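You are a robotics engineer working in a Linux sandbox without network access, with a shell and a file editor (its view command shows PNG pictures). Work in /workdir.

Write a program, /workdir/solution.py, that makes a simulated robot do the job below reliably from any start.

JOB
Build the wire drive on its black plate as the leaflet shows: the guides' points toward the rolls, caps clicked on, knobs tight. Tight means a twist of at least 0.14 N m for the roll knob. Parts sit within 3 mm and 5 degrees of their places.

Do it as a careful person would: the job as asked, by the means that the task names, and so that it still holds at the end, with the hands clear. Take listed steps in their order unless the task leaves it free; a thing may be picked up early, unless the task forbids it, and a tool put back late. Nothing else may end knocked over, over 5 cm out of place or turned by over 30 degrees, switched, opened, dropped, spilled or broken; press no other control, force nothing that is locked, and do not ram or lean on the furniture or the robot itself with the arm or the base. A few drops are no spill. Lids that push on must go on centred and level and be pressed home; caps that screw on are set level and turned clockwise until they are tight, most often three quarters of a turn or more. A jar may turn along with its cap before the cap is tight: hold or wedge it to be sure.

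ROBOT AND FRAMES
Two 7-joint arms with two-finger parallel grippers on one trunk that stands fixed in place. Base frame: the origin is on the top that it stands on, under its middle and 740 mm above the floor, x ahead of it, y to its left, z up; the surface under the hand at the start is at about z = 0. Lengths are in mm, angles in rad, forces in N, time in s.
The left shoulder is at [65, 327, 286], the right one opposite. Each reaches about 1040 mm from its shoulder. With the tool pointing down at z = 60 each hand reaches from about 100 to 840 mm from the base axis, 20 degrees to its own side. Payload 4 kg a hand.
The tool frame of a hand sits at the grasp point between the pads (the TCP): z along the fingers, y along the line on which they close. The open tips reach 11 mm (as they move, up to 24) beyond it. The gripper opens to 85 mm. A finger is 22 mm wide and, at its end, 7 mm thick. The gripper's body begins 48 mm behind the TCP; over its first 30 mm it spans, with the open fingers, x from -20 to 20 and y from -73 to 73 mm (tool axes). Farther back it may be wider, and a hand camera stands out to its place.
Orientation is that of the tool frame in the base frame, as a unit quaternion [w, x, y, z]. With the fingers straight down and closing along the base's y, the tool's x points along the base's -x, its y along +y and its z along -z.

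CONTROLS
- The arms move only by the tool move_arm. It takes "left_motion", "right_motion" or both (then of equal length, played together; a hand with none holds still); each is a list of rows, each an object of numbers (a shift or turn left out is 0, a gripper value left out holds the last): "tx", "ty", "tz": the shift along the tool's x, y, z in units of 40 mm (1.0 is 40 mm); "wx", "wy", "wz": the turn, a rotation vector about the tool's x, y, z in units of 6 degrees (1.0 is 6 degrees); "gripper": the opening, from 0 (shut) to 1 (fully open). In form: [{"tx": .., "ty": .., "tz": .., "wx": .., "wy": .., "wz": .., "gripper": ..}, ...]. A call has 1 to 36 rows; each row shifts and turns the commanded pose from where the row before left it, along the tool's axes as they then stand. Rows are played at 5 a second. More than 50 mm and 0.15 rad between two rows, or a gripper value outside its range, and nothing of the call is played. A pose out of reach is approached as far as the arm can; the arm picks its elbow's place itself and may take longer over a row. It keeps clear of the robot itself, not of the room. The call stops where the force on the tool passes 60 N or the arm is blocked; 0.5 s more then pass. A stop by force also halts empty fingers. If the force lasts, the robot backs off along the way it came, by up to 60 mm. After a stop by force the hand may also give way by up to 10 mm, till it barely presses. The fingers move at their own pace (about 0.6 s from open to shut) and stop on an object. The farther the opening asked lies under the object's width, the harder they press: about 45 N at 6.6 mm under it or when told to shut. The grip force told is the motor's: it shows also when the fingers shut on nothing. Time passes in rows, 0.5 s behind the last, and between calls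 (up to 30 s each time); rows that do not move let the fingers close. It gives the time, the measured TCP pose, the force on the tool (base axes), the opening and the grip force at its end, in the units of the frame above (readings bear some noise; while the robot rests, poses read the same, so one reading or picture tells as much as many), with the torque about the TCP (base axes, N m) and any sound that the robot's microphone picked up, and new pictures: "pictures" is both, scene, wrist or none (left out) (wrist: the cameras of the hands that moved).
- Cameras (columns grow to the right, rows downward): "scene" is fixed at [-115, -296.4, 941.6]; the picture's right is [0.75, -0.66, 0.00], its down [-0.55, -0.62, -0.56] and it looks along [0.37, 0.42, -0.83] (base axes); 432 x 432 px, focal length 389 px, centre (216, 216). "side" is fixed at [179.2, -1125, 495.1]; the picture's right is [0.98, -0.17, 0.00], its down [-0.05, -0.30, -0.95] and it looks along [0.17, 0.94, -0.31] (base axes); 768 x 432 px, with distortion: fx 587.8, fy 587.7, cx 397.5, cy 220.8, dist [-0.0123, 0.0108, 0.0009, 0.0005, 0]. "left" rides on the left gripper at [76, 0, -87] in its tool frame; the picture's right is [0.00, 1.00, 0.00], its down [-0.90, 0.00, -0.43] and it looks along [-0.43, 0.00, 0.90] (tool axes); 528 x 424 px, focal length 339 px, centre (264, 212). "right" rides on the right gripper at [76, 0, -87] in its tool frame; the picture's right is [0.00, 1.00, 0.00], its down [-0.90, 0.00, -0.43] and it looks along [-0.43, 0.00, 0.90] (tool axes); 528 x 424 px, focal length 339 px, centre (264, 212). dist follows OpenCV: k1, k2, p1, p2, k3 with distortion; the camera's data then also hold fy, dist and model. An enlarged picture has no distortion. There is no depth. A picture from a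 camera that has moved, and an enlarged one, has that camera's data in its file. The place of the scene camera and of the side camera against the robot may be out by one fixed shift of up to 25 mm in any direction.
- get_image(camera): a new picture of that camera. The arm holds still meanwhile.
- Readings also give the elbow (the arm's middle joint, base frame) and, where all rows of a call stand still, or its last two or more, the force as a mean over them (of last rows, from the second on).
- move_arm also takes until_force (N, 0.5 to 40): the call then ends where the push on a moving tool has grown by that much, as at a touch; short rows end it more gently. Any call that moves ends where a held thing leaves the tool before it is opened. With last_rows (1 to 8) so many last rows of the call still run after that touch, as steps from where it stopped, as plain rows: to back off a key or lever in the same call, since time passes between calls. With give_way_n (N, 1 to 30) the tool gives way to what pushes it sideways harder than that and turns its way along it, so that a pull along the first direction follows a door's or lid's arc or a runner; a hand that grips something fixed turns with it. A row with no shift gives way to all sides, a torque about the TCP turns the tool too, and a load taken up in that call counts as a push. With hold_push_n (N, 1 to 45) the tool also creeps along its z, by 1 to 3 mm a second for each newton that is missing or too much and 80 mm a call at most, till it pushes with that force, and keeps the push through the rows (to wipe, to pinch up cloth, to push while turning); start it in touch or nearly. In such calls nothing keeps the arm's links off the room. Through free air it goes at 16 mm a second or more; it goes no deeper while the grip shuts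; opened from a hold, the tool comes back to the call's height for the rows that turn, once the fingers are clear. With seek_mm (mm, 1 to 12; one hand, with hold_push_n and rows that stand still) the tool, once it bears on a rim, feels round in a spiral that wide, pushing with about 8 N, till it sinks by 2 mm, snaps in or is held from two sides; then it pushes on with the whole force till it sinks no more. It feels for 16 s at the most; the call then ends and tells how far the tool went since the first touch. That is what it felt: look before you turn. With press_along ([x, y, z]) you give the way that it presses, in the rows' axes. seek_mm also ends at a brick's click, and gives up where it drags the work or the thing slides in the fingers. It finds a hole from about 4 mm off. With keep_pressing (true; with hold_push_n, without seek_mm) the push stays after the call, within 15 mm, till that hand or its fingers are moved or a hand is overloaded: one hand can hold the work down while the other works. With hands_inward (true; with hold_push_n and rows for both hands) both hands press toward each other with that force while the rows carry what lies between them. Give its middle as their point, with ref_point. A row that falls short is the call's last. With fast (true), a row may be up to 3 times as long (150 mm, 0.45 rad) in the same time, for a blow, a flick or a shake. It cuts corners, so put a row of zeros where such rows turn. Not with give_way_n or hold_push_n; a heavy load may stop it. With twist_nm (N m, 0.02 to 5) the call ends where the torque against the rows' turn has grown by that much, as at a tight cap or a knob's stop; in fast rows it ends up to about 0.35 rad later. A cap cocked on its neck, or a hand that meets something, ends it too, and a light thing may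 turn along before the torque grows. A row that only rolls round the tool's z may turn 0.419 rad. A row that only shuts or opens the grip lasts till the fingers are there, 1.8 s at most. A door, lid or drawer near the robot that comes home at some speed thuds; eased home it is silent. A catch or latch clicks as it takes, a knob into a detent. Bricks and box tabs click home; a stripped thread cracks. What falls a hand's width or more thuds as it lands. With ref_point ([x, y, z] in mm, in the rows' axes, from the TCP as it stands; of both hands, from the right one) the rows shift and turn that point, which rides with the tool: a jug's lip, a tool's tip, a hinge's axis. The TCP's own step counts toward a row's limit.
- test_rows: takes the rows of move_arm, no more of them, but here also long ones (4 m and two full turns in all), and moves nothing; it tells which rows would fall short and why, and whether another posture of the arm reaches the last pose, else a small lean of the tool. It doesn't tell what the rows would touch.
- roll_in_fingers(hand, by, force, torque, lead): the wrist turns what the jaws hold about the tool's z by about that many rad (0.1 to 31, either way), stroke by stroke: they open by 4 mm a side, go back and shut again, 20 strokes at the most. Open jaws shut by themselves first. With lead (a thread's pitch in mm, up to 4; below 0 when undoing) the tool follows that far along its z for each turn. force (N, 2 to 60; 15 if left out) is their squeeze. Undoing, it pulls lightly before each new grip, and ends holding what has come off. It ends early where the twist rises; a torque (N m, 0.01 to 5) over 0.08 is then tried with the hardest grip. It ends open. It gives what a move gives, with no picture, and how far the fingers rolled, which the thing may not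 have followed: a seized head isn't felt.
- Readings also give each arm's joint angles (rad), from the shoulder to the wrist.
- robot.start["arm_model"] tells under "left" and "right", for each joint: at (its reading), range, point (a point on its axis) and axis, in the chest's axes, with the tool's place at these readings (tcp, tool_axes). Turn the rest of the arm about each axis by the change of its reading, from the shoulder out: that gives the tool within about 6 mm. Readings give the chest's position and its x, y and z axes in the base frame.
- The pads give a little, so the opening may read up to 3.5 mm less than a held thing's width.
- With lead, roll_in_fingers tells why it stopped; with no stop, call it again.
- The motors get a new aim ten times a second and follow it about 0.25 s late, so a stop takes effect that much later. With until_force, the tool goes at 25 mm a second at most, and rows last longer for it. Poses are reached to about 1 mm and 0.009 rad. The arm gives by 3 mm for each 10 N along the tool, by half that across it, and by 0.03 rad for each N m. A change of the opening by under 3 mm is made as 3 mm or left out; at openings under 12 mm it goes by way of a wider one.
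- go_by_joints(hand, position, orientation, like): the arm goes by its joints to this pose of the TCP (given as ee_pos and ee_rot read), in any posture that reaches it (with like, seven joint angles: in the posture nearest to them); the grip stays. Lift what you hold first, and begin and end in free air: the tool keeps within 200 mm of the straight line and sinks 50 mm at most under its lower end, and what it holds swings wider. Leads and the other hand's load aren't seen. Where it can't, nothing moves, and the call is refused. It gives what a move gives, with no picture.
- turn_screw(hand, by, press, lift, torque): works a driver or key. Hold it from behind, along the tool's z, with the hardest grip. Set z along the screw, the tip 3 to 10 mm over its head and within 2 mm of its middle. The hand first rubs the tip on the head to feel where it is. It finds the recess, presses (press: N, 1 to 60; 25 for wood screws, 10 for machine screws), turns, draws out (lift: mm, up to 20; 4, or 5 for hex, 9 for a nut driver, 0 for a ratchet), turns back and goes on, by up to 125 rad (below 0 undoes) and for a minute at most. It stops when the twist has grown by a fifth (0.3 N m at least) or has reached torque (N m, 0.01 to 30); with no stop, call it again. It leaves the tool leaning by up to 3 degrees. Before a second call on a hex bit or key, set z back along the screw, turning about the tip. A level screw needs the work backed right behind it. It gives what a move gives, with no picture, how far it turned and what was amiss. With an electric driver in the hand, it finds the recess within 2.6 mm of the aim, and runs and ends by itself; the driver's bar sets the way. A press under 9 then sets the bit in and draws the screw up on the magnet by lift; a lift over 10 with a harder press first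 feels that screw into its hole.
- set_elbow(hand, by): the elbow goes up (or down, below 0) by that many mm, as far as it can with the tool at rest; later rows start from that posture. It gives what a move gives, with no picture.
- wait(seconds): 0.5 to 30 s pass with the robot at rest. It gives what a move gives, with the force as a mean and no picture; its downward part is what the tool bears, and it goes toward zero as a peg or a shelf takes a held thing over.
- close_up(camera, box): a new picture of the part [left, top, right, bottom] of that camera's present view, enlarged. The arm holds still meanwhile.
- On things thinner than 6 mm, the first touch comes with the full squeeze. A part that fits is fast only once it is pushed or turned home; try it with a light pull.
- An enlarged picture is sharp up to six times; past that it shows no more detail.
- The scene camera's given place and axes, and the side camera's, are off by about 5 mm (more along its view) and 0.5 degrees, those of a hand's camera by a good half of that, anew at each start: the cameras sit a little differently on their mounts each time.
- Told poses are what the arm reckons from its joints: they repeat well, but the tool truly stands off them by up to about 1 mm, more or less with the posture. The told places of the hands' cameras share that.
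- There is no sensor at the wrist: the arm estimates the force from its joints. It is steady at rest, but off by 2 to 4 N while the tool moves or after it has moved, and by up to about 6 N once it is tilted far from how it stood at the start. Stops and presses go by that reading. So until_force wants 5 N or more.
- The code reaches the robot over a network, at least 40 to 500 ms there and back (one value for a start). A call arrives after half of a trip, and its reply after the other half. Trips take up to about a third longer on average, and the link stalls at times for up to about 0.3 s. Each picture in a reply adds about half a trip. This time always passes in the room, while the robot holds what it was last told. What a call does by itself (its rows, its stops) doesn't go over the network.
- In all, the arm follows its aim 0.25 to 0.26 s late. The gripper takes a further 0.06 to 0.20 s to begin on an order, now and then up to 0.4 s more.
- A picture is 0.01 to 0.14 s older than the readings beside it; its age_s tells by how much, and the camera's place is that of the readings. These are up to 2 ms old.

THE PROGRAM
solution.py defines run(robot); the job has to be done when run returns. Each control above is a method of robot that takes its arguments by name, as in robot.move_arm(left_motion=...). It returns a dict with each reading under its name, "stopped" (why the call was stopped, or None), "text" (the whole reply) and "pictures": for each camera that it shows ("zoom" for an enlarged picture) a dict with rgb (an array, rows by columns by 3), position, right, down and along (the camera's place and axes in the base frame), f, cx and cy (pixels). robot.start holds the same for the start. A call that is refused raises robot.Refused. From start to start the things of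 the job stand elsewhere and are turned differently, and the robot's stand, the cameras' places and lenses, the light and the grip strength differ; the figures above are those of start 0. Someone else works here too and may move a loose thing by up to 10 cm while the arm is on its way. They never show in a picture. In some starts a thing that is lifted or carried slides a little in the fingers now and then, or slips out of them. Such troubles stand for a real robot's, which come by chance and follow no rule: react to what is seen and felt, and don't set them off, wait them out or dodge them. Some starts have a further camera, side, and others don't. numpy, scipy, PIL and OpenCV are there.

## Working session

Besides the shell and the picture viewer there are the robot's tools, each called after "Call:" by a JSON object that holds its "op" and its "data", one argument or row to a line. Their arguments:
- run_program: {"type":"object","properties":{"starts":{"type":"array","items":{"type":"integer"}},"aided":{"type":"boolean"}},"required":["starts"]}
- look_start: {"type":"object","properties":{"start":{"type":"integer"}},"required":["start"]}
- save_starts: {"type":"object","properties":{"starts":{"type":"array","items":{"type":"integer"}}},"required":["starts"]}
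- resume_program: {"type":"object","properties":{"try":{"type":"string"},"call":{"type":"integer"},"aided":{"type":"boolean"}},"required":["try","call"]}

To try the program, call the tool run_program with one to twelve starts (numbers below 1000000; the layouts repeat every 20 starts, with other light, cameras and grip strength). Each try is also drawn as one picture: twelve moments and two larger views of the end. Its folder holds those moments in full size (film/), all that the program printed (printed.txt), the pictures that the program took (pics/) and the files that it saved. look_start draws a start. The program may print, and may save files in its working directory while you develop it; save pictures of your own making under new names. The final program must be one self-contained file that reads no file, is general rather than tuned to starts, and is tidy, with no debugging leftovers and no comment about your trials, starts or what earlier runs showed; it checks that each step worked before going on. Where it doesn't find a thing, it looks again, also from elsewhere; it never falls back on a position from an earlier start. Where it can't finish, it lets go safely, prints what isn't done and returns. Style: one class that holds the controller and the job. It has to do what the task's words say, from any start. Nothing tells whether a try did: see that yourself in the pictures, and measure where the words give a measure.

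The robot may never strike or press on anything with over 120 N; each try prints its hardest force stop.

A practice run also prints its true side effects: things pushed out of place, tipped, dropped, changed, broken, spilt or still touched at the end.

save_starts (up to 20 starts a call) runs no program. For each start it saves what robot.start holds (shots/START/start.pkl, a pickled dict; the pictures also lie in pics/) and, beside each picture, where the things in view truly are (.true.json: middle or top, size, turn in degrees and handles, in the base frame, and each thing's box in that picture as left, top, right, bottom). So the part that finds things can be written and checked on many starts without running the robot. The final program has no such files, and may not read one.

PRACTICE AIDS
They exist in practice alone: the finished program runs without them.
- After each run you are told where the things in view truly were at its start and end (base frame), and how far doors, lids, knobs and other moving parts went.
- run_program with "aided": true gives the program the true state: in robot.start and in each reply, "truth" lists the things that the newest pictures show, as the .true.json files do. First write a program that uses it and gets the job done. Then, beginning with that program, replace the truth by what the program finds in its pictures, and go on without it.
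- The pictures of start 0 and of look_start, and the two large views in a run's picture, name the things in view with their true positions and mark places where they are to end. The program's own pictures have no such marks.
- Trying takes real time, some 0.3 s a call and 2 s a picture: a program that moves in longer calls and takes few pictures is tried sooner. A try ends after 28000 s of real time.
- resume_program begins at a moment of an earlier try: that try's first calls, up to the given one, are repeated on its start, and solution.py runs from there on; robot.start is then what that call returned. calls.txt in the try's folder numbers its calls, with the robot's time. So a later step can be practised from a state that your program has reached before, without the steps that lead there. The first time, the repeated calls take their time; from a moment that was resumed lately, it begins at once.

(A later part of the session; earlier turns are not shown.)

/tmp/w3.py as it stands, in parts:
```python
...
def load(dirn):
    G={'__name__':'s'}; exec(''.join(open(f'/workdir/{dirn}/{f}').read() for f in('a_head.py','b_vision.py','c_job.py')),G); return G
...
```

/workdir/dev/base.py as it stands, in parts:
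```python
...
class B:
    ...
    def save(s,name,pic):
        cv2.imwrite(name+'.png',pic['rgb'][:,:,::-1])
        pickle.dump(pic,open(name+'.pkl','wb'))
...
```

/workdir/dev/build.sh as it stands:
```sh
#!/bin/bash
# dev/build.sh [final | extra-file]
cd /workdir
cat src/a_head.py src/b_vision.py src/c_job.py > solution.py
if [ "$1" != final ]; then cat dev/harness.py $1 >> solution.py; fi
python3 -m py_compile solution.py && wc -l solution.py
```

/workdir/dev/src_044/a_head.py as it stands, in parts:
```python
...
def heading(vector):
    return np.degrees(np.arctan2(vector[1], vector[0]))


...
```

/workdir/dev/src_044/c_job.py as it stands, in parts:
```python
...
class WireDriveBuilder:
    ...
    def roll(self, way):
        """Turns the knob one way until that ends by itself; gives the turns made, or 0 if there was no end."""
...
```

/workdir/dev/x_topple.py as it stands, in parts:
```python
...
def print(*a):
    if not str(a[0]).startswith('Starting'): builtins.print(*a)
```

View /workdir/runs/046_start135/film.png

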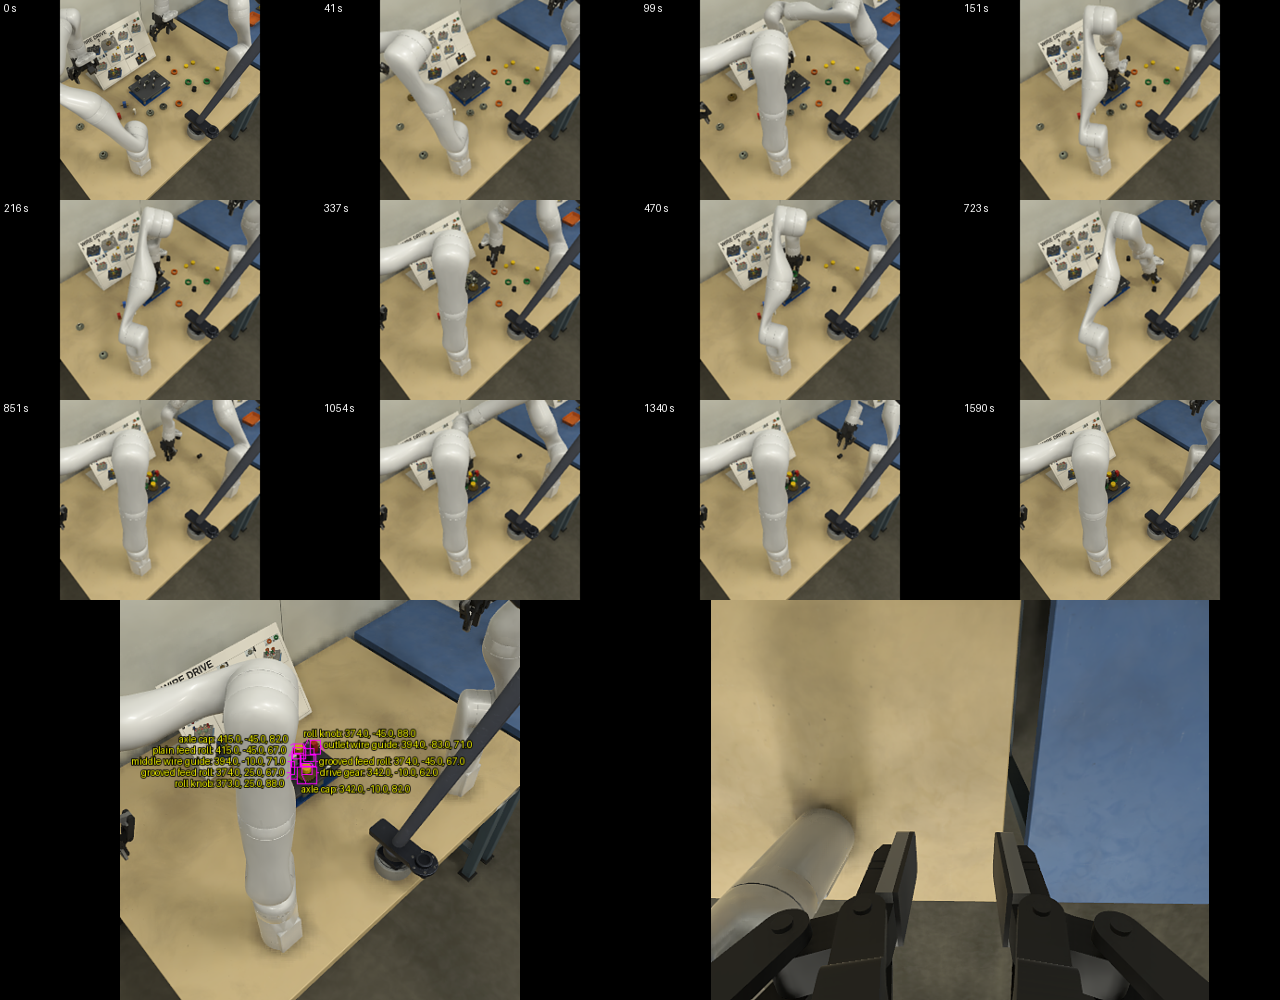

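```bash
cd /workdir && python3 - <<'E'
from PIL import Image, ImageDraw
import glob
fs=[f for f in sorted(glob.glob('runs/046_start135/pics/*_zoom.png')) if int(f.split('/')[-1][:3])>=466]
print(fs)
W,H=330,265
im=Image.new('RGB',(W*4,H*3))
for i,f in enumerate(fs[:12]):
    p=Image.open(f).convert('RGB').resize((W,H)); ImageDraw.Draw(p).text((4,4),f.split('/')[-1],fill=(255,0,0))
    im.paste(p,((i%4)*W,(i//4)*H))
im.save('/tmp/z135.png')
E
cat runs/046_start135/pics/501_zoom.json
```

```text
['runs/046_start135/pics/467_zoom.png', 'runs/046_start135/pics/482_zoom.png', 'runs/046_start135/pics/488_zoom.png', 'runs/046_start135/pics/501_zoom.png', 'runs/046_start135/pics/512_zoom.png', 'runs/046_start135/pics/524_zoom.png', 'runs/046_start135/pics/535_zoom.png', 'runs/046_start135/pics/547_zoom.png', 'runs/046_start135/pics/558_zoom.png', 'runs/046_start135/pics/567_zoom.png', 'runs/046_start135/pics/577_zoom.png', 'runs/046_start135/pics/584_zoom.png']
{"position": [359.8, -503.2, 197.8], "right": [-1.0, 0.0018, 0.0036], "down": [0.0032, 0.9035, 0.4286], "along": [-0.0024, 0.4286, -0.9035], "f": 1661.6, "cx": 297.9, "cy": 298.4, "age_s": 0.043}
```

View /tmp/z135.png

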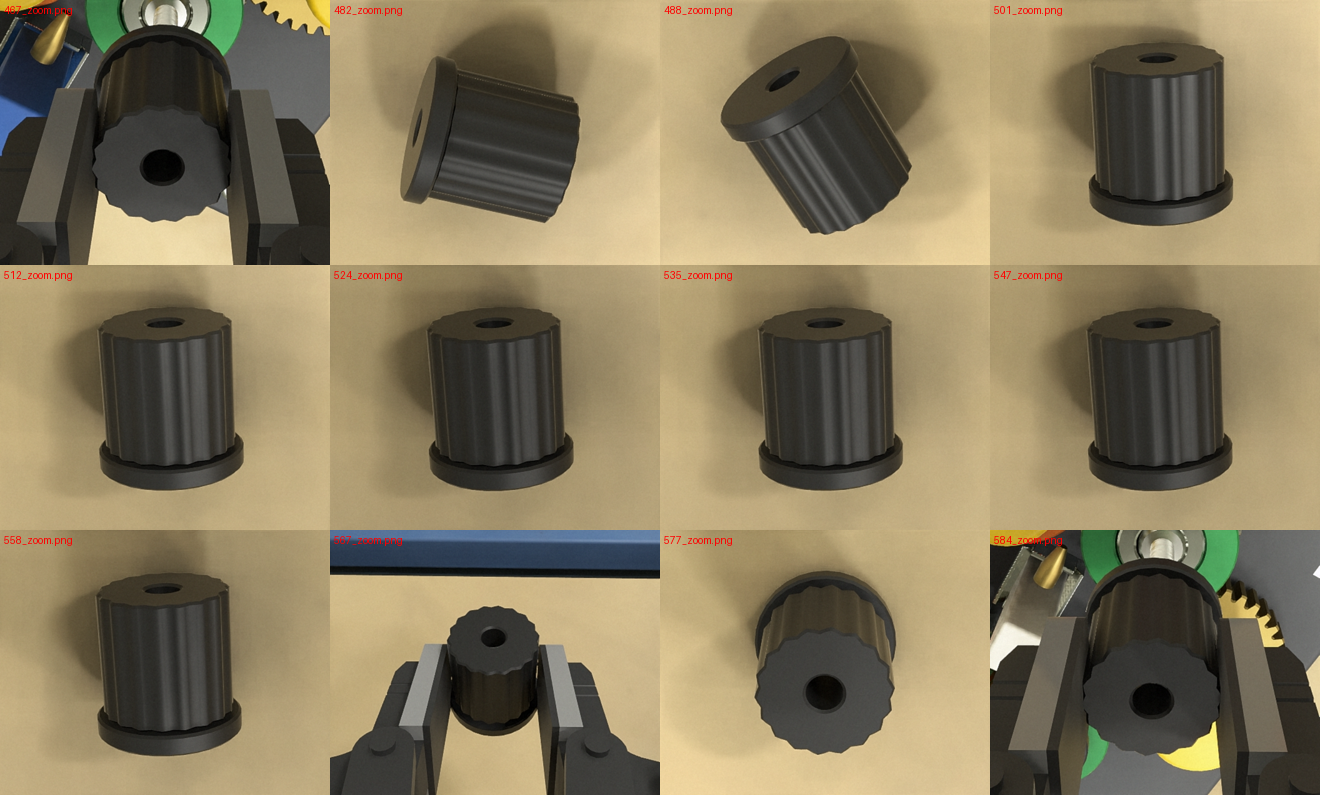

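```bash
cd /workdir && ls dev && cat dev/harness.py | head -150
```

```text
base.py
build.sh
cover.py
det.py
dl.py
drops.py
fitplate0.py
fitplate0b.py
fitplate1.py
geo.py
harness.py
insp.py
m1.png
m2.png
mont.py
overlay.py
p0.npz
p1.npz
p1_0.npz
p1_1.npz
p1_2.npz
p1_3.npz
pushes.py
replay.py
show.py
show2.py
slips.py
src_035
src_043
src_044
src_before_018
src_before_020
src_before_025
src_before_028
src_before_034
src_before_038
story.py
t1.py
t2.py
t3.py
vis.py
ways.py
x_drop.py
x_paths.py
x_recover.py
x_topple.py
x_tumble.py
x_untwist.py


# ---- DEV HARNESS
import pickle as _pk, time as _tm, traceback as _tb, os as _os
np.set_printoptions(suppress=True, precision=2, linewidth=200)
_LOG = []; _REC = []; _FITS = []; _ST = dict(depth=0, n=0, t=0.0)
def _log(*a): _LOG.append(f"{_ST['n']:4d} {_ST['t']:6.1f} " + '  ' * _ST['depth'] + ' '.join(_fmt(x) for x in a))
def _fmt(x):
    if isinstance(x, Place): return x.name
    if isinstance(x, Pose): return f"P({x.at[0]:.1f},{x.at[1]:.1f},{x.at[2]:.1f},y{x.yaw:.1f},l{x.lean:.1f})"
    if isinstance(x, Grip): return f'G({x.merit:.1f},{_fmt(x.part)},{x.hand},{_fmt(x.pose)},{x.width},{x.opening})'
    if isinstance(x, Hold): return f"H({x.name},{x.foot},l{x.lean:.1f},t{x.twist:.1f},w{x.width})"
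    if isinstance(x, SimpleNamespace): return 'view' if hasattr(x, 'rgb') else f"<{x.name} {x.spot[:2].round(1)}{' T%.0f/%.0f' % x.rest[:2] if x.rest.tilt else ''}>"
    if isinstance(x, (float, np.floating)): return f"{x:.2f}"
    if isinstance(x, (list, tuple)): return '[' + ' '.join(_fmt(y) for y in x[:20]) + ']'
    return str(x)
class _Spy:
    def __init__(s, r): s._r = r; s.start = r.start; s.Refused = r.Refused; _REC.append(('start', {}, _pack(r.start)))
    def __getattr__(s, name):
        def call(**kw):
            try: rep = getattr(s._r, name)(**kw)
            except s.Refused as e:
                _REC.append((name, kw, str(e))); _log('REFUSED', name, e); raise
            _ST['n'] += 1; _ST['t'] = rep.get('t', _ST['t']); _REC.append((name, kw, _pack(rep)))
            h = kw.get('hand') or kw.get('camera') or ('left' if 'left_motion' in kw else 'right')
            if h + '_ee_pos' in rep:
                o = {k: v for k, v in kw.items() if not k.endswith('motion') and k != 'hand'}
                rows = kw.get(h + '_motion', [])
                extra = {k: v for k, v in rep.items() if not k.startswith(('left_', 'right_', 'chest', 'left joints', 'right joints', 'stopped in')) and k not in ('text', 't', 'pictures', 'truth') and v is not None}
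                _log('>', name[:4], h[0], len(rows), '' if name == 'go_by_joints' else o or '', str(rep[h + '_ee_pos']).replace(',', ''), 'F', str(rep[h + '_wrist_force']).replace(',', ''), 'w', str(rep[h + '_width']), 'j', ' '.join(f'{x:.1f}' for x in rep[h + '_joint angles']), {k: (v[:70] if isinstance(v, str) else v) for k, v in extra.items()} or '')
                if name == 'roll_in_fingers' or 'seek_mm' in kw: _log('  TEXT', [l for l in rep['text'].split('\n') if not l.startswith(('left_', 'right_', 'chest', 'left joints', 'right joints'))])
            elif name == 'test_rows': _log('> test', rep['text'][:200])
            else: _log('>', name)
            return rep
        return call
def _pack(rep):
    rep = dict(rep)
    rep['pictures'] = {k: {**p, 'rgb': cv2.imencode('.png', p['rgb'], [cv2.IMWRITE_PNG_COMPRESSION, 1])[1]} for k, p in (rep.get('pictures') or {}).items()}
    return rep
def _wrap(name, after=None):
    f = getattr(WireDriveBuilder, name)
    def g(self, *a, **k):
        _log(name.upper(), *a); _ST['depth'] += 1
        try:
            r = f(self, *a, **k)
            if after: _log('=', after(self, r))
            return r
        except RuntimeError as e:
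            _log('!!', e); raise
        finally: _ST['depth'] -= 1
    setattr(WireDriveBuilder, name, g)
for _n, _a in dict(survey=lambda s, r: [s.plate, s.leaflet, s.loose], calibrate=lambda s, r: [s.plate, s.mount[s.hand][:3], s.mount[s.hand][3:] * 1000],
                   pick=lambda s, r: s.hold, inspect=lambda s, r: [r, s.loose[-1]], rock=None, clear=None, click_on=lambda s, r: [r, s.sounds], roll=lambda s, r: r, search=lambda s, r: s.loose, travel=None, look_round=None,
                   measure_hold=lambda s, r: s.hold, locate_plate=lambda s, r: r - s.plate, fit=None, push_home=lambda s, r: r, line_up=lambda s, r: r, screw_down=None, put_down=None,
                   install=None, recover=None, confirm=lambda s, r: r, search_plate=lambda s, r: [p for p in s.loose if p.spot[2] > 9], grasp=lambda s, r: s.hold).items():
    if hasattr(WireDriveBuilder, _n): _wrap(_n, _a)
_fit_edges = fit_edges
def fit_edges(views, model, guess, spread, reaches, blur):
    state, share = _fit_edges(views, model, guess, spread, reaches, blur)
    name = model.args[0] if hasattr(model, 'args') else 'plate'
    _log('fit_edges', name, state[:6], 'd', state[:len(guess)][:6] - np.array(guess)[:6], 'share', share)
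    _FITS.append(dict(n=_ST['n'], name=name, views=views, state=state, share=share, guess=guess, spread=spread))
    return state, share
_mt = measure_tumbled
def measure_tumbled(view, name, spot):
    n = len(_LOG), len(_FITS); r = _mt(view, name, spot); del _LOG[n[0]:], _FITS[n[1]:]
    _log('tumbled', name, r[0], 'tilt', r[1].tilt, 'evidence', r[2]); return r
def run(robot):
    t0 = _tm.process_time()
    try:
        b = WireDriveBuilder(_Spy(robot)); globals()['_B'] = b
        exec(globals().get('_MAIN', 'b.build()'))
    except Exception:
        _LOG.append(_tb.format_exc()); print(_tb.format_exc()[-600:])
    if not globals().get('_REPLAY'):
        open('log.txt', 'w').write('\n'.join(_LOG) + '\n'); _pk.dump(_REC, open('rec.pkl', 'wb'))
    print('calls', _ST['n'], 't', _ST['t'], 'cpu', round(_tm.process_time() - t0), 'troubles', [l.split('!!')[1] for l in _LOG if '!!' in l][:0])
```

```bash
cd /workdir && for f in dev/*.py; do echo "== $f: $(head -3 $f | tr '\n' ' ' | cut -c1-200)"; done; cat runs/046_start135/printed.txt; tail -5 trials.txt | cut -c1-300
```

```text
== dev/base.py: import numpy as np, cv2, pickle from scipy.spatial.transform import Rotation as Rot DOWN=np.diag([-1.,1,-1]) 
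== dev/cover.py: exec(open('dev/vis.py').read()); exec(open('src/c_job.py').read()) b=WireDriveBuilder.__new__(WireDriveBuilder); b.plate=np.array([376,-10,50,-90.]); b.leaflet=np.array([540,-10,0,-90.]); b.loose=[];b
== dev/det.py: exec(open('dev/vis.py').read()); exec(open('src/c_job.py').read()) ims=[];SC={} def check(tag,v,T,b=None,skip=lambda n:False): 
== dev/dl.py: import sys, pickle, glob sys.path.insert(0, '/workdir') import numpy as np, cv2 
== dev/drops.py: import sys,pickle,cv2,re,glob,numpy as np; sys.path.insert(0,'/workdir/dev') from mont import montage ims=[] 
== dev/fitplate0.py: import sys; sys.path.insert(0,'dev') from geo import * from mont import montage 
== dev/fitplate0b.py: import sys; sys.path.insert(0,'dev') from geo import * from mont import montage 
== dev/fitplate1.py: import sys; sys.path.insert(0,'dev') src=open('dev/fitplate0.py').read().split("x=np.r_[380")[0].replace('003_start0','005_start0').replace('range(12)','range(8)') exec(src) 
== dev/geo.py: import numpy as np, cv2, pickle, json from scipy.spatial.transform import Rotation as Rot def load(f): return pickle.load(open(f,'rb')) 
== dev/harness.py:   # ---- DEV HARNESS 
== dev/insp.py: """Dataset of all close inspections in the logs.""" import sys,glob,re,pickle,cv2,numpy as np sys.path.insert(0,'/workdir') 
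== dev/mont.py: import cv2,numpy as np,sys def montage(ims,cols,scale=1):     ims=[cv2.resize(i,None,fx=scale,fy=scale,interpolation=cv2.INTER_AREA if scale<1 else cv2.INTER_CUBIC) for i in ims] 
== dev/overlay.py: import sys; sys.path.insert(0,'dev') from geo import * from mont import montage 
== dev/pushes.py: import re,sys,glob,numpy as np np.set_printoptions(suppress=True,precision=1,linewidth=200,sign=' ',floatmode='fixed') pat=sys.argv[1]; only=len(sys.argv)>3 
== dev/replay.py: """python -i / exec: replay(run_dir) runs the present source against recorded replies""" import sys,pickle,json,time,glob,os; sys.path.insert(0,'/workdir/dev') import cv2, numpy as np 
== dev/show.py: """show.py run n1 n2 ... : montage of the pictures of these calls""" import sys,pickle,cv2,numpy as np; sys.path.insert(0,'/workdir/dev') from mont import montage 
== dev/show2.py: """show2.py run:n run:n ...""" import sys,pickle,cv2,numpy as np; sys.path.insert(0,'/workdir/dev') from mont import montage 
== dev/slips.py: import re,glob,numpy as np for fn in sorted(glob.glob('/workdir/runs/0*/log.txt')):     L=open(fn).read().split('\n'); plate=None; last=None 
== dev/story.py: import sys,glob,re for d in sorted(glob.glob(f'/workdir/runs/{sys.argv[1]}*')):     L=open(d+'/log.txt').read().split('\n'); out=[]; on=False; last='' 
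== dev/t1.py: from vis import * from replay import fits_of ims=[];keep=[] 
== dev/t2.py: exec(open('dev/det.py').read()) TR={0:(528,394),1:(378,416),2:(283,21),3:(493,447)}; N0={0:85,1:84,2:85,3:82} for s in range(4): 
== dev/t3.py: exec(open('dev/det.py').read()) old={}; exec(''.join(open('/workdir/dev/src_before_020/'+f).read() for f in('a_head.py','b_vision.py')),old) from collections import Counter 
== dev/vis.py: import sys,pickle,json,time,glob,os; sys.path.insert(0,'/workdir/dev') from functools import partial exec(open('/workdir/src/a_head.py').read()+open('/workdir/src/b_vision.py').read()) 
== dev/ways.py: """collect the way_to requests of recorded runs""" import sys,pickle,io,contextlib,copy; sys.path.insert(0,'/workdir/dev') from replay import * 
== dev/x_drop.py: _TRUE = {'drive gear': 'drive gear', 'roll gear': 'roll gear', 'plain roll': 'plain feed roll', 'grooved roll': 'grooved feed roll', 'inlet guide': 'inlet wire guide',          'middle guide': 'middle
== dev/x_paths.py: def _paths(b):     C = WireDriveBuilder; done = set(); rng = np.random.default_rng(int(b.robot.start['right_ee_pos'][0] * 10))     push, click, roll, play = C.push_home, C.click_on, C.roll, C.play 
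== dev/x_recover.py: def _let_fall(b, place, rng):     path = b.way_to(raised(b.seats(place)[0], 58 - place.foot[2]))     out = [(abs((p.at - b.plate[:3]) @ turned('z', b.plate[3])) - HOUSING[1])[:2].max() for p in path] 
== dev/x_topple.py: _grasp0 = WireDriveBuilder.grasp; _DONE = Counter(); _RNG = [] def _sab(self, grip):     _grasp0(self, grip) 
== dev/x_tumble.py: _TRUE = {'drive gear': 'drive gear', 'roll gear': 'roll gear', 'plain roll': 'plain feed roll', 'grooved roll': 'grooved feed roll', 'inlet guide': 'inlet wire guide',          'middle guide': 'middle
== dev/x_untwist.py: def run(robot):     b = WireDriveBuilder.__new__(WireDriveBuilder)     b.robot = _Spy(robot); b.reading = robot.start; b.loose = []; b.barred = []; b.built = []; b.hold = None; b.sounds = '' 
Starting over with the left knob: the knob slipped out of the fingers.
Starting over with the right knob: the knob isn't where it was seen.
Starting over with the right knob: the fingers missed the knob.
Starting over with the right knob: the fingers missed the knob.
Starting over with the right knob: the fingers missed the knob.
Starting over with the right knob: the fingers missed the knob.
Starting over with the right knob: the fingers missed the knob.
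Starting over with the right knob: the fingers missed the knob.
5/2 z1 0.0 z2 0.0 d 0.2,0.4 t 0 sh 0.97 ok
8/1.5 z1 -0.0 z2 -0.0 d 0.2,0.3 t 0 sh 0.98 ok
8/3 z1 13.5 z2 8.1 d -1.0,1.0 t 7 sh 0.46 BAD
5/2 z1 -0.4 z2 -0.4 d -0.0,0.3 t 0 sh 0.51 BAD
END the plain roll doesn't show in the fingers as it should
```

```bash
cd /workdir && cat dev/x_tumble.py; echo ------; cat dev/x_topple.py; echo -----; cp solution.py /tmp/final_046.py; mkdir -p dev/final_046 && cp solution.py dev/final_046/solution.py; grep -h "GRASP.*knob.* T[0-9]" -A14 runs/0[3-4]*/log.txt | grep -v fit_edges | cut -c1-190 | head -120
```

```text
_TRUE = {'drive gear': 'drive gear', 'roll gear': 'roll gear', 'plain roll': 'plain feed roll', 'grooved roll': 'grooved feed roll', 'inlet guide': 'inlet wire guide',
         'middle guide': 'middle wire guide', 'outlet guide': 'outlet wire guide', 'cap': 'axle cap', 'knob': 'roll knob'}
def _keep(v): return {**{k: x for k, x in vars(v).items() if k not in ('colours', 'hidden')}, 'rgb': cv2.imencode('.png', v.rgb)[1]}
def _tumble(b):
    """lets parts fall from a leaning hand, some onto other parts, and records how they look"""
    b.survey(); data = []
    rng = np.random.default_rng(int(b.plate[0] * 100 + b.robot.start['right_ee_pos'][0] * 10) + 1)
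    for kind in ['drive gear', 'roll gear', 'roll gear', 'roll gear', 'roll gear', 'cap', 'cap', 'knob', 'knob', 'plain roll', 'grooved roll']:
        try:
            fresh = [p for p in b.loose if p.name == kind and p.yaw is None and all(np.linalg.norm((p.spot - d['centre'])[:2]) > 30 for d in data if d['centre'] is not None)]
            grip = best_of(map(b.grip_on, fresh))
            if grip is None: continue
            b.approach(grip)
            if not b.inspect(grip.part) or grip.part.name != kind: continue
            part = grip.part; mode = rng.choice(['rim', 'rim', 'over', 'lean'])
            for turn in range(2 if mode == 'over' and 'roll' not in kind[-4:] else 1):
                if mode == 'lean': b.grasp(part)
                else:
                    if not turn: part.rest = Rest(180.0, 0, np.zeros(3)); real = on_axis
                    sign = 1
                    if not turn:
                        part.rest = Rest(1e-3, 0, np.zeros(3))
                        g = best_of(b.grip_at(part, h, y, l) for h in SIDES for y in yaws_for(h, part.spot, 30) for l in (46, -46))
                    else:
                        g = best_of(b.grip_at(part, h, y, l)._replace(merit=abs(wrapped(l - attitude(part, y)[0])) * 0 + b.grip_at(part, h, y, l).merit) for h in SIDES for y in yaws_for(h, part.spot, 180, part.yaw) for l in (46, -46) if l * attitude(part, y)[0] < 0 and b.grip_at(part, h, y, l))
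                    if g is None: raise RuntimeError('no grip')
                    b.grip_on = lambda *a: g
                    try: b.grasp(part)
                    finally: del b.grip_on
                spot = b.free_spot()[0]
                if mode == 'lean':
                    pose = b.free_spot()[1]
                    others = sorted([p for p in b.loose if p.name not in GUIDES and p.name != 'knob'], key=lambda p: np.linalg.norm(p.spot - spot))
                    o = others[0]; new_spot = o.spot + unit(spot - o.spot) * (KINDS[o.name].body[0][0] + rng.uniform(2, 14))
                    pose = pose._replace(at=pose.at - spot + new_spot + 26 * UP); spot = new_spot
                    b.carry(raised(pose, HOVER)); b.glide(pose)
                else:
                    lean = -44 * np.sign(g.pose.lean)
                    def land(yaw):
                        pts, *fg = (c @ tool_axes(yaw, lean).T for c in (held_corners(b.hold), *finger_solids(b.hold.width)))
                        return Pose(spot - [*pts.mean(0)[:2], np.vstack([pts, *fg])[:, 2].min()], yaw, lean)
                    poses = [land(y) for y in yaws_for(b.hand, spot, 20)]
                    poses = [p for p in poses if ease(b.hand, p) > 25 and b.room([p, raised(p, HOVER)], b.hold.width + 8) > 8]
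                    if not poses: b.put_down(); raise RuntimeError('no landing')
                    pose = min(poses, key=lambda p: abs(p.yaw - b.pose().yaw))
                    b.carry(raised(pose, HOVER)); b.glide(raised(pose, 20)); b.glide(raised(pose, -5), until_force=6)
                tilt = wrapped(pose.lean - b.hold.lean)
                b.release(); b.glide(raised(pose, HOVER))
                if mode == 'over' and not turn:
                    r, h = KINDS[kind].body[0][0], KINDS[kind].body[-1][1]
                    part = new_part(kind, spot, 1.0, pose.yaw + (180 if tilt < 0 else 0)); part.rest = Rest(90.0, 0, np.array([-h / 2, 0, r]))
            views = []; truth = []
            for yaw in sorted(yaws_for(b.hand, spot, 30), key=lambda y: abs(y - pose.yaw))[:4]:
                vp = b.view_pose(spot, 340, yaw, 25)
                if ease(b.hand, vp) > 20 and b.room([vp], 85) > 25 and b.travel(vp):
                    rep = b.robot.get_image(camera=b.hand); truth += rep['truth']; views.append(_keep(b.view_of(rep['pictures'][b.hand]))); break
            known = [p.spot for p in b.loose if p.name == kind] + [d['centre'] for d in data if d['name'] == kind and d['centre'] is not None]
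            new = sorted([t for t in truth if t['name'] == _TRUE[kind] and all(np.linalg.norm((t['centre'] - s)[:2]) > 8 for s in known)], key=lambda t: np.linalg.norm(t['centre'] - spot))
            d = dict(name=kind, views=views, plate=b.plate, leaflet=b.leaflet, built=[], centre=np.array(new[0]['centre']) if new else None, tilt=new[0]['tilt'] if new else None, closes=[], loose=[(p.name, p.spot) for p in b.loose])
            data.append(d); print(kind, mode, d['tilt'], end='; ')
            if new:
                b.set_opening(KINDS[kind].width + 10)
                poses = [raised(grip_pose(d['centre'] * [1, 1, 0] + KINDS[kind].tips[0] * UP, 30, yaw, 0), HOVER) for yaw in yaws_for(b.hand, d['centre'], 100, rng.uniform(0, 100))]
                for pose in [p for p in poses if ease(b.hand, p) > 0 and b.room([p], 50) > 5][:2]:
                    if b.travel(pose):
                        v = b.view_of(b.robot.get_image(camera=b.hand)['pictures'][b.hand]); d['views'].append(_keep(v))
                        d['closes'].append(_keep(b.zoom(v, d['centre'] + rng.normal(0, 3, 3), 2 * KINDS[kind].reach + 30)))
                part = new_part(kind, d['centre'] * [1, 1, 0], 3.0, 0.0); b.loose.append(part)
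                b.glide(lifted(b.hand, b.pose(), 170))
        except RuntimeError as e:
            _log('sabotage failed', e); b.hold = None; b.set_opening(85); b.glide(lifted(b.hand, b.pose(), 170))
    _pk.dump(data, open('drops.pkl', 'wb'))
    b.park()
_MAIN = '_tumble(b)'
------
_grasp0 = WireDriveBuilder.grasp; _DONE = Counter(); _RNG = []
def _sab(self, grip):
    _grasp0(self, grip)
    name = grip.part.name
    if not _RNG: _RNG.append(np.random.default_rng(int(self.plate[0] * 100 + self.robot.start['right_ee_pos'][0] * 10) + _SEED))
    rng = _RNG[0]
    _DONE[name] += 1
    if _DONE[name] == 1:
        p = self.pose()
        q = p._replace(at=p.at + np.r_[rng.uniform(-10, 10, 2), -rng.uniform(0, 30)], lean=p.lean + rng.uniform(-14, 14))
        rows = self.rows(in_steps([p, q])) + [{'tz': 0}] * 3
        rows[-4]['gripper'] = (self.hold.width + 10) / 85
        self.play(rows)
        _log('DROPPED', name, 0.0)
        self.check_hold()
WireDriveBuilder.grasp = _sab
_SEED = 2
PLACES = PLACES[9:12] + PLACES[:9] + PLACES[12:]
def _main(b):
    b.survey()
    for place in PLACES[:3]:
        builtins.print(place.name, b.install(place))
    b.park()
_MAIN = '_main(b)'
import builtins
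def print(*a):
    if not str(a[0]).startswith('Starting'): builtins.print(*a)
-----
 600 1323.6     GRASP <knob [ 229.8 -228.2] T93/0>
Traceback (most recent call last):
  File "solution.py", line 1622, in run
    exec(globals().get('_MAIN', 'b.build()'))
    ~~~~^^^^^^^^^^^^^^^^^^^^^^^^^^^^^^^^^^^^^
  File "<string>", line 1, in <module>
  File "solution.py", line 1537, in build
    if not self.install(place):
           ~~~~~~~~~~~~^^^^^^^
  File "solution.py", line 1595, in g
    r = f(self, *a, **k)
  File "solution.py", line 1519, in install
    self.pick(place.kind, grip)
    ~~~~~~~~~^^^^^^^^^^^^^^^^^^
  File "solution.py", line 1595, in g
```

```bash
cd /workdir && cat > dev/x_peek.py <<'E'
def run(robot):
    print('start', robot.start['right_ee_pos'], robot.start['right_ee_rot'], robot.start['right_width'])
    r = robot.move_arm(right_motion=[{'gripper': 0}], pictures='wrist')
    print('shut', r['right_width'], r['right_grip_force'])
    r = robot.move_arm(right_motion=[{'gripper': 35 / 85}])
    print('open', r['right_width'])
E
dev/build.sh dev/x_peek.py
```

```text
1715 solution.py
```

Call:
{"op": "resume_program", "data": {
  "try": "046_start135",
  "call": 436
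}}

```text
start 135: the program ran to its end; ended at 1117 s after 2 calls; force stops 0; side effects: none; picture: runs/047_start135/film.png
truly, at the start (base frame, mm): drive gear middle [558.0, 266.0, 12.0], turned 29.0 degrees; roll gear middle [251.0, 97.0, 12.0], turned -49.0 degrees; grooved feed roll middle [261.0, -215.0, 7.0], turned -36.0 degrees; roll gear middle [437.0, 423.0, 12.0], turned -89.0 degrees; grooved feed roll middle [189.0, -299.0, 7.0], turned -97.0 degrees; roll gear middle [220.0, 427.0, 12.0], turned 53.0 degrees; plain feed roll middle [187.0, -61.0, 7.0], turned -17.0 degrees; roll gear middle [232.0, 16.0, 12.0], turned 163.0 degrees; plain feed roll middle [377.0, -213.0, 7.0], turned -40.0 degrees; inlet wire guide middle [381.0, 172.0, 21.0], turned 58.0 degrees; middle wire guide middle [307.0, 160.0, 21.0], turned 114.0 degrees; outlet wire guide middle [337.0, 239.0, 21.0], turned 161.0 degrees; roll knob middle [197.0, -196.0, 14.0], turned -162.0 degrees; roll knob middle [482.0, -265.0, 14.0], turned -98.0 degrees; axle cap middle [213.0, -425.0, 8.0], turned -34.0 degrees; axle cap middle [352.0, -355.0, 8.0], turned -37.0 degrees
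truly, at the end (base frame, mm): drive gear middle [342.0, -10.0, 62.0], turned 0.0 degrees; roll gear middle [374.0, -45.0, 62.0], turned 37.0 degrees; grooved feed roll middle [374.0, 25.0, 67.0], turned 146.0 degrees; roll gear middle [415.0, 25.0, 62.0], turned -44.0 degrees; grooved feed roll middle [374.0, -45.0, 67.0], turned -80.0 degrees; plain feed roll middle [415.0, -45.0, 67.0], turned -78.0 degrees; roll gear middle [374.0, 25.0, 62.0], turned 164.0 degrees; plain feed roll middle [415.0, 25.0, 67.0], turned -40.0 degrees; inlet wire guide middle [394.0, 63.0, 71.0], turned -90.0 degrees; middle wire guide middle [394.0, -10.0, 71.0], turned -90.0 degrees; outlet wire guide middle [394.0, -83.0, 71.0], turned 90.0 degrees; roll knob middle [360.0, -427.0, 13.0], turned -2.0 degrees; roll knob middle [373.0, 25.0, 88.0], turned -67.0 degrees; axle cap middle [342.0, -10.0, 82.0], turned -34.0 degrees; axle cap middle [415.0, -45.0, 82.0], turned -38.0 degrees; axle cap middle [414.0, 25.0, 82.0], turned -17.0 degrees
start [359.4, -434.1, 30.0] [-0.181, 0.69, -0.677, -0.184] 32.5
shut 27.3 27.8
open 35.1
```

```bash
cd /workdir && grep -n "INSTALL drive gear$" -A75 runs/045_start128/log.txt | cut -c1-200 | grep -v "^.*> get_\|> clos" | head -70
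```

```text
66:  51   95.7 INSTALL drive gear
67-  51   95.7   PICK drive gear G(27.6,<drive gear [550.2 404.5]>,left,P(550.2,404.5,36.2,y75.0,l0.0),21.8,31.8)
68-  52   98.8     > move r 6  [396.0 127.6 344.9] F [-0.8 1.8 0.8] w 85.1 j 1.3 0.7 0.9 0.8 -0.6 1.8 -1.4 
69-  53  106.2     > go_b r 0  [249.8 -540.2 344.7] F [-1.0 2.2 1.3] w 85.1 j -0.9 -0.1 -0.0 1.8 -0.0 1.4 0.8 
70-  54  107.6     > move l 1  [250.2 539.9 344.7] F [-0.7 0.6 0.6] w 31.5 j -0.9 -0.1 -0.1 1.8 -0.0 1.4 0.8 
71-  54  107.6     TRAVEL P(550.2,404.5,106.2,y75.0,l0.0)
72-  55  112.0       > go_b l 0  [550.8 404.0 345.3] F [-0.2 -0.2 0.0] w 31.5 j 0.0 0.4 0.3 1.2 -0.1 1.5 2.1 
73-  56  114.4       > move l 9  [548.6 404.4 105.2] F [-0.3 -0.2 0.2] w 31.5 j 0.0 0.7 0.3 1.6 -0.2 0.9 2.2 
74-  56  114.4     INSPECT <drive gear [550.2 404.5]>
77-  58  114.4       fit_edges drive gear [550.69 403.71  -0.09  49.3    0.     0.  ] d [ 0.39 -0.13 -0.09  1.3   0.    0.  ] share 0.98
78-  58  114.4       = [True <drive gear [550.7 403.7]>]
79-  58  114.4     GRASP G(29.2,<drive gear [550.7 403.7]>,left,P(550.7,403.7,36.2,y75.0,l0.0),21.8,31.8)
80-  58  114.4       TRAVEL P(550.7,403.7,106.2,y75.0,l0.0)
81-  59  116.5         > move l 3  [551.4 403.6 106.5] F [-1.0 0.6 0.1] w 31.5 j 0.0 0.7 0.3 1.6 -0.2 0.9 2.2 
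82-  60  120.3       > move l 4 {'until_force': 12} [550.0 404.0 35.9] F [-0.8 1.0 0.8] w 31.5 j -0.0 0.8 0.2 1.7 -0.2 0.7 2.2 
83-  61  121.6       > move l 1  [550.1 404.0 36.1] F [-0.1 0.7 1.0] w 22.1 j -0.0 0.8 0.2 1.7 -0.2 0.7 2.2 
84-  62  123.0       > move l 4  [551.0 404.1 106.3] F [-0.6 0.7 -1.9] w 22.1 j 0.0 0.7 0.3 1.6 -0.2 0.9 2.2 
85-  62  123.0       = H(drive gear,[ 0.23 -0.   36.1 ],l-0.2,t-25.7,w22.1)
86-  62  123.0     = H(drive gear,[ 0.23 -0.   36.1 ],l-0.2,t-25.7,w22.1)
87-  62  123.0   FIT drive gear
88-  62  123.0     LINE_UP drive gear
89-  62  123.0       TRAVEL P(341.8,90.3,144.1,y115.8,l-0.2)
90-  63  126.6         > move l 15  [340.3 91.3 145.7] F [-0.3 -0.6 -1.3] w 22.1 j 1.0 0.4 0.4 2.0 -0.2 0.8 0.7 
92-  64  126.6       MEASURE_HOLD view
94-  65  126.6         fit_edges drive gear [ -0.79  -0.09 -36.16 -25.23   0.     0.15] d [-0.56 -0.09 -0.06  0.47  0.   -0.01] share 0.96
95-  65  126.6         fit_edges drive gear [ -0.23  -0.07 -36.95 -25.22   0.     0.22] d [ 0.   -0.07  0.65  0.48  0.    0.06] share 0.99
96-  65  126.6         = H(drive gear,[ 0.79 -0.09 36.16],l-0.2,t-25.2,w22.1)
97-  65  126.6       LOCATE_PLATE view
98-  65  126.6         fit_edges plate [376.05  91.04  50.   -89.91   0.     0.  ] d [0.42 0.81 0.   0.02] share 0.88
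99-  65  126.6         = [0.42 0.81 0.   0.02]
100-  65  126.6       = P(341.9,91.6,86.2,y115.3,l-0.2)
101-  65  126.6     PUSH_HOME P(341.9,91.6,86.2,y115.3,l-0.2) drive gear
102-  66  128.4       > move l 3  [341.8 91.2 126.4] F [-1.0 1.4 -1.1] w 22.1 j 1.0 0.4 0.4 2.0 -0.2 0.7 0.7 
103-  67  129.6       > move l 3  [341.9 91.1 123.0] F [-1.4 0.6 -1.0] w 22.1 j 1.0 0.4 0.4 2.0 -0.3 0.7 0.7 
104-  68  134.3       > move l 36 {'until_force': 5} [341.6 91.4 101.3] F [0.0 -1.3 -1.8] w 22.1 j 1.0 0.5 0.4 2.1 -0.3 0.7 0.8 {'stopped': 'stopped in row 21 (left hand): the force on the tool change
105-  69  152.5       > move l 4 {'hold_push_n': 8, 'seek_mm': 2.5} [341.9 90.5 84.4] F [2.7 14.9 7.3] w 21.6 j 1.0 0.5 0.3 2.1 -0.3 0.6 0.8 {'the left tool went since the first touch': [0.4, -0.7, -1
106-  69  152.5         TEXT [t: 152.5 the left tool went since the first touch: [0.4, -0.7, -1.8]]
107-  70  154.7       > move l 8 {'hold_push_n': 12} [341.9 90.5 84.4] F [1.7 15.7 11.9] w 21.6 j 1.0 0.5 0.3 2.1 -0.3 0.6 0.8 
108-  70  154.7       = True
109-  71  156.7     > move l 1  [341.9 90.5 84.4] F [-0.2 1.0 1.1] w 29.9 j 1.0 0.5 0.3 2.1 -0.3 0.6 0.8 
110-  72  158.1     > move l 4  [341.0 85.1 145.0] F [0.4 0.5 -0.2] w 29.9 j 1.0 0.4 0.4 2.0 -0.2 0.8 0.7 
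111-  72  158.1     CONFIRM drive gear
114-  74  158.1       fit_edges drive gear [342.11  90.31  49.96 -87.37   0.     0.  ] d [-0.32  0.13 -0.04  2.56  0.    0.  ] share 0.92
115-  74  158.1       = True
116-  74  158.1 INSTALL front left gear
117-  74  158.1   PICK roll gear G(28.3,<roll gear [448.8 230.9]>,left,P(448.8,230.9,36.2,y120.0,l0.0),21.8,31.8)
118-  74  158.1     TRAVEL P(448.8,230.9,106.2,y120.0,l0.0)
119-  75  161.0       > move l 8  [448.7 230.5 105.6] F [-0.2 -0.2 1.0] w 29.9 j 0.5 0.5 0.4 2.0 -0.3 0.7 1.1 
120-  75  161.0     INSPECT <roll gear [448.8 230.9]>
123-  77  161.0       fit_edges roll gear [449.74 232.36   0.05   0.     0.     0.  ] d [0.15 0.31 0.05 0.   0.   0.  ] share 0.82
124-  77  161.0       fit_edges knob [454.2  225.12   0.01   0.     0.     0.  ] d [-0.19  0.27  0.01  0.    0.    0.  ] share 0.56
125-  77  161.0       = [True <roll gear [449.7 232.4]>]
126-  77  161.0     GRASP G(29.4,<roll gear [449.7 232.4]>,left,P(449.7,232.4,36.2,y120.0,l0.0),21.8,31.8)
127-  77  161.0       TRAVEL P(449.7,232.4,106.2,y120.0,l0.0)
128-  78  162.8         > move l 3  [449.3 232.2 106.1] F [-0.5 -0.4 1.2] w 29.9 j 0.5 0.5 0.4 2.0 -0.3 0.7 1.1 
129-  79  166.6       > move l 4 {'until_force': 12} [449.9 232.6 36.1] F [0.0 0.9 0.6] w 29.9 j 0.5 0.7 0.3 2.0 -0.4 0.5 1.2 
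130-  80  167.8       > move l 1  [450.1 232.5 36.4] F [0.5 0.4 1.1] w 21.2 j 0.5 0.7 0.3 2.0 -0.4 0.5 1.2 
131-  81  169.3       > move l 4  [449.5 232.1 105.7] F [0.4 0.7 -1.2] w 21.2 j 0.5 0.5 0.4 2.0 -0.3 0.7 1.1 
132-  81  169.3       = H(roll gear,[-0.12  0.   36.4 ],l0.1,t-120.0,w21.2)
133-  81  169.3     = H(roll gear,[-0.12  0.   36.4 ],l0.1,t-120.0,w21.2)
134-  81  169.3   FIT front left gear
135-  81  169.3     LINE_UP front left gear
136-  81  169.3       TRAVEL P(373.1,125.2,144.4,y75.1,l0.1)
137-  82  171.9         > move l 10  [372.3 125.5 144.6] F [-1.1 0.6 -0.2] w 21.2 j 0.8 0.4 0.2 2.0 -0.1 0.8 1.4 
139-  83  171.9       MEASURE_HOLD view
141-  84  171.9         fit_edges roll gear [  -0.56   -0.04  -36.43 -120.      0.     -0.13] d [-0.69 -0.04 -0.03  0.    0.   -0.04] share 0.74
```

```bash
cd /workdir && python3 - <<'E'
import re,glob,numpy as np
for fn in sorted(glob.glob('runs/04[45]*/log.txt')):
    L=open(fn).read().split('\n')
    out=[]
    for i,l in enumerate(L):
        if 'CONFIRM drive gear' in l and 'cap' not in l:
            for m in L[i:i+12]:
                if 'fit_edges drive gear' in m:
                    v=re.findall(r'\[([^\]]*)\]',m); out.append((v[0].split()[3],m.split()[-1]))
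    pl=[l for l in L if 'CALIBRATE' in l]
    print(fn.split('/')[1],out)
E
```

```text
044_start111 [('-89.82', '0.91')]
044_start112 [('-89.91', '0.86')]
044_start113 [('-90.34', '0.89')]
044_start114 [('-89.91', '0.92')]
044_start115 [('-89.86', '0.92')]
044_start116 [('-89.92', '0.88')]
044_start117 [('-90.35', '0.92')]
044_start118 [('-90.07', '0.82')]
044_start119 [('-90.16', '0.93')]
044_start120 [('-90.35', '0.92')]
044_start121 [('-90.24', '0.91')]
044_start122 [('-88.77', '0.88')]
045_start123 [('-89.82', '0.86')]
045_start124 [('-90.25', '0.89')]
045_start125 [('-89.73', '0.94')]
045_start126 [('-90.28', '0.93')]
045_start127 [('-89.53', '0.91')]
045_start128 [('-87.37', '0.92')]
045_start129 [('-90.34', '0.92')]
045_start130 [('-90.63', '0.90')]
045_start131 [('-89.51', '0.91')]
045_start132 [('-90.14', '0.87')]
045_start133 [('-90.29', '0.90')]
045_start134 [('-89.99', '0.87')]
```

```bash
cd /workdir && cat > dev/x_peek.py <<'E'
def run(robot):
    def show(tag, r):
        g = [t for t in r.get('truth', []) if t['name'] == 'drive gear']
        axes = Rotation.from_quat(np.roll(r['left_ee_rot'], -1)).as_matrix()
        print(tag, 'hand', round(heading(axes[:, 1]), 1), r['left_torque'], r['left_width'], r['stopped'], g and {k: v for k, v in g[0].items() if k in ('centre', 'turn', 'yaw', 'turned', 'tilt')} or '')
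        return g
    print(show('start', robot.get_image(camera='left')))
    for way in (1, 1, 1, -1, -1, -1, -1, -1, -1):
        show(way, robot.move_arm(left_motion=[{'wz': 0.125 * way}] * 4 + [{'tz': 0}] * 2, twist_nm=0.4, pictures='wrist'))
E
dev/build.sh dev/x_peek.py
```

```text
1718 solution.py
```

Call:
{"op": "resume_program", "data": {
  "try": "045_start128",
  "call": 70,
  "aided": true
}}

```text
start 128: the program crashed; ended at 155 s after 1 calls; force stops 0; side effects: wd pinion is still touched; picture: runs/048_start128/film.png
truly, at the start (base frame, mm): drive gear middle [552.0, 404.0, 12.0], turned 139.0 degrees; roll gear middle [450.0, 232.0, 12.0], turned -105.0 degrees; grooved feed roll middle [261.0, -25.0, 7.0], turned 98.0 degrees; roll gear middle [224.0, 128.0, 12.0], turned -45.0 degrees; grooved feed roll middle [473.0, -294.0, 7.0], turned -89.0 degrees; roll gear middle [322.0, 483.0, 12.0], turned 19.0 degrees; plain feed roll middle [481.0, -182.0, 7.0], turned 75.0 degrees; roll gear middle [623.0, 519.0, 12.0], turned 58.0 degrees; plain feed roll middle [185.0, -87.0, 7.0], turned 81.0 degrees; inlet wire guide middle [325.0, 312.0, 21.0], turned -22.0 degrees; middle wire guide middle [306.0, 253.0, 21.0], turned -100.0 degrees; outlet wire guide middle [160.0, 391.0, 21.0], turned -48.0 degrees; roll knob middle [485.0, 140.0, 14.0], turned -131.0 degrees; roll knob middle [426.0, -357.0, 14.0], turned 151.0 degrees; axle cap middle [346.0, -348.0, 8.0], turned -8.0 degrees; axle cap middle [513.0, 41.0, 8.0], turned 34.0 degrees
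truly, at the end (base frame, mm): drive gear middle [342.0, 90.0, 62.0], turned -175.0 degrees; roll gear middle [450.0, 232.0, 12.0], turned -105.0 degrees; grooved feed roll middle [261.0, -25.0, 7.0], turned 98.0 degrees; roll gear middle [224.0, 128.0, 12.0], turned -45.0 degrees; grooved feed roll middle [473.0, -294.0, 7.0], turned -89.0 degrees; roll gear middle [322.0, 483.0, 12.0], turned 19.0 degrees; plain feed roll middle [481.0, -182.0, 7.0], turned 75.0 degrees; roll gear middle [623.0, 519.0, 12.0], turned 58.0 degrees; plain feed roll middle [185.0, -87.0, 7.0], turned 81.0 degrees; inlet wire guide middle [325.0, 312.0, 21.0], turned -22.0 degrees; middle wire guide middle [306.0, 253.0, 21.0], turned -100.0 degrees; outlet wire guide middle [160.0, 391.0, 21.0], turned -48.0 degrees; roll knob middle [485.0, 140.0, 14.0], turned -131.0 degrees; roll knob middle [426.0, -357.0, 14.0], turned 151.0 degrees; axle cap middle [346.0, -348.0, 8.0], turned -8.0 degrees; axle cap middle [513.0, 41.0, 8.0], turned 34.0 degrees
Traceback (most recent call last):
  File "solution.py", line 1716, in run
    print(show('start', robot.get_image(camera='left')))
          ~~~~^^^^^^^^^^^^^^^^^^^^^^^^^^^^^^^^^^^^^^^^^
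  File "solution.py", line 1713, in show
    axes = Rotation.from_quat(np.roll(r['left_ee_rot'], -1)).as_matrix()
                                      ~^^^^^^^^^^^^^^^
KeyError: 'left_ee_rot'
```

```bash
cd /workdir && cat > dev/x_peek.py <<'E'
def run(robot):
    def show(tag, r):
        g = [t for t in r.get('truth', []) if t['name'] == 'drive gear']
        axes = Rotation.from_quat(np.roll(r['left_ee_rot'], -1)).as_matrix()
        print(tag, 'hand', round(heading(axes[:, 1]) - 90, 1), r['left_ee_pos'], r['left_wrist_force'], r['left_torque'], r['left_width'], (r['stopped'] or '')[:50], g and {k: v for k, v in g[0].items() if k not in ('name', 'size', 'box', 'boxes')} or '')
    show('start', robot.move_arm(left_motion=[{'tz': 0}] * 2, pictures='wrist'))
    for way in (1, 1, 1, 1, 1, -1, -1, -1, -1, -1, -1, -1):
        show(way, robot.move_arm(left_motion=[{'wz': 0.125 * way}] * 4 + [{'tz': 0}] * 2, twist_nm=0.4, pictures='wrist'))
E
dev/build.sh dev/x_peek.py; python3 - <<'E'
import pickle,numpy as np
from scipy.spatial.transform import Rotation
R=pickle.load(open('/workdir/runs/045_start128/rec.pkl','rb'))
for n in range(63,73):
    name,kw,r=R[n]
    if 'left_ee_rot' in r:
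        a=Rotation.from_quat(np.roll(r['left_ee_rot'],-1)).as_matrix()
        print(n,name,round(np.degrees(np.arctan2(a[1,1],a[0,1]))-90,1),a[:,2].round(3),r['left_ee_pos'],r['left_wrist_force'],r['left_torque'],r['left_width'],r['stopped'])
E
```

```text
1717 solution.py
63 move_arm -244.6 [-0.004  0.    -1.   ] [340.3, 91.3, 145.7] [-0.3, -0.6, -1.3] [0.37, 0.11, -0.05] 22.1 None
66 move_arm -244.5 [ 0.002  0.003 -1.   ] [341.8, 91.2, 126.4] [-1.0, 1.4, -1.1] [-0.03, -0.14, -0.02] 22.1 None
67 move_arm -244.5 [ 0.002  0.003 -1.   ] [341.9, 91.1, 123.0] [-1.4, 0.6, -1.0] [0.05, -0.27, 0.17] 22.1 None
68 move_arm -244.8 [-0.005 -0.004 -1.   ] [341.6, 91.4, 101.3] [0.0, -1.3, -1.8] [0.15, -0.02, 0.04] 22.1 stopped in row 21 (left hand): the force on the tool changed by as much as was asked; the commanded pose now lies on the row's line, as far along as the tool got
69 move_arm -246.7 [-0.004  0.005 -1.   ] [341.9, 90.5, 84.4] [2.7, 14.9, 7.3] [0.27, -0.05, -0.06] 21.6 None
70 move_arm -246.7 [-0.004  0.005 -1.   ] [341.9, 90.5, 84.4] [1.7, 15.7, 11.9] [0.29, -0.06, -0.11] 21.6 None
71 move_arm -246.9 [-0.004  0.005 -1.   ] [341.9, 90.5, 84.4] [-0.2, 1.0, 1.1] [-0.06, -0.06, 0.02] 29.9 None
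72 move_arm -246.9 [ 0.    -0.007 -1.   ] [341.0, 85.1, 145.0] [0.4, 0.5, -0.2] [0.04, -0.01, 0.06] 29.9 None
```

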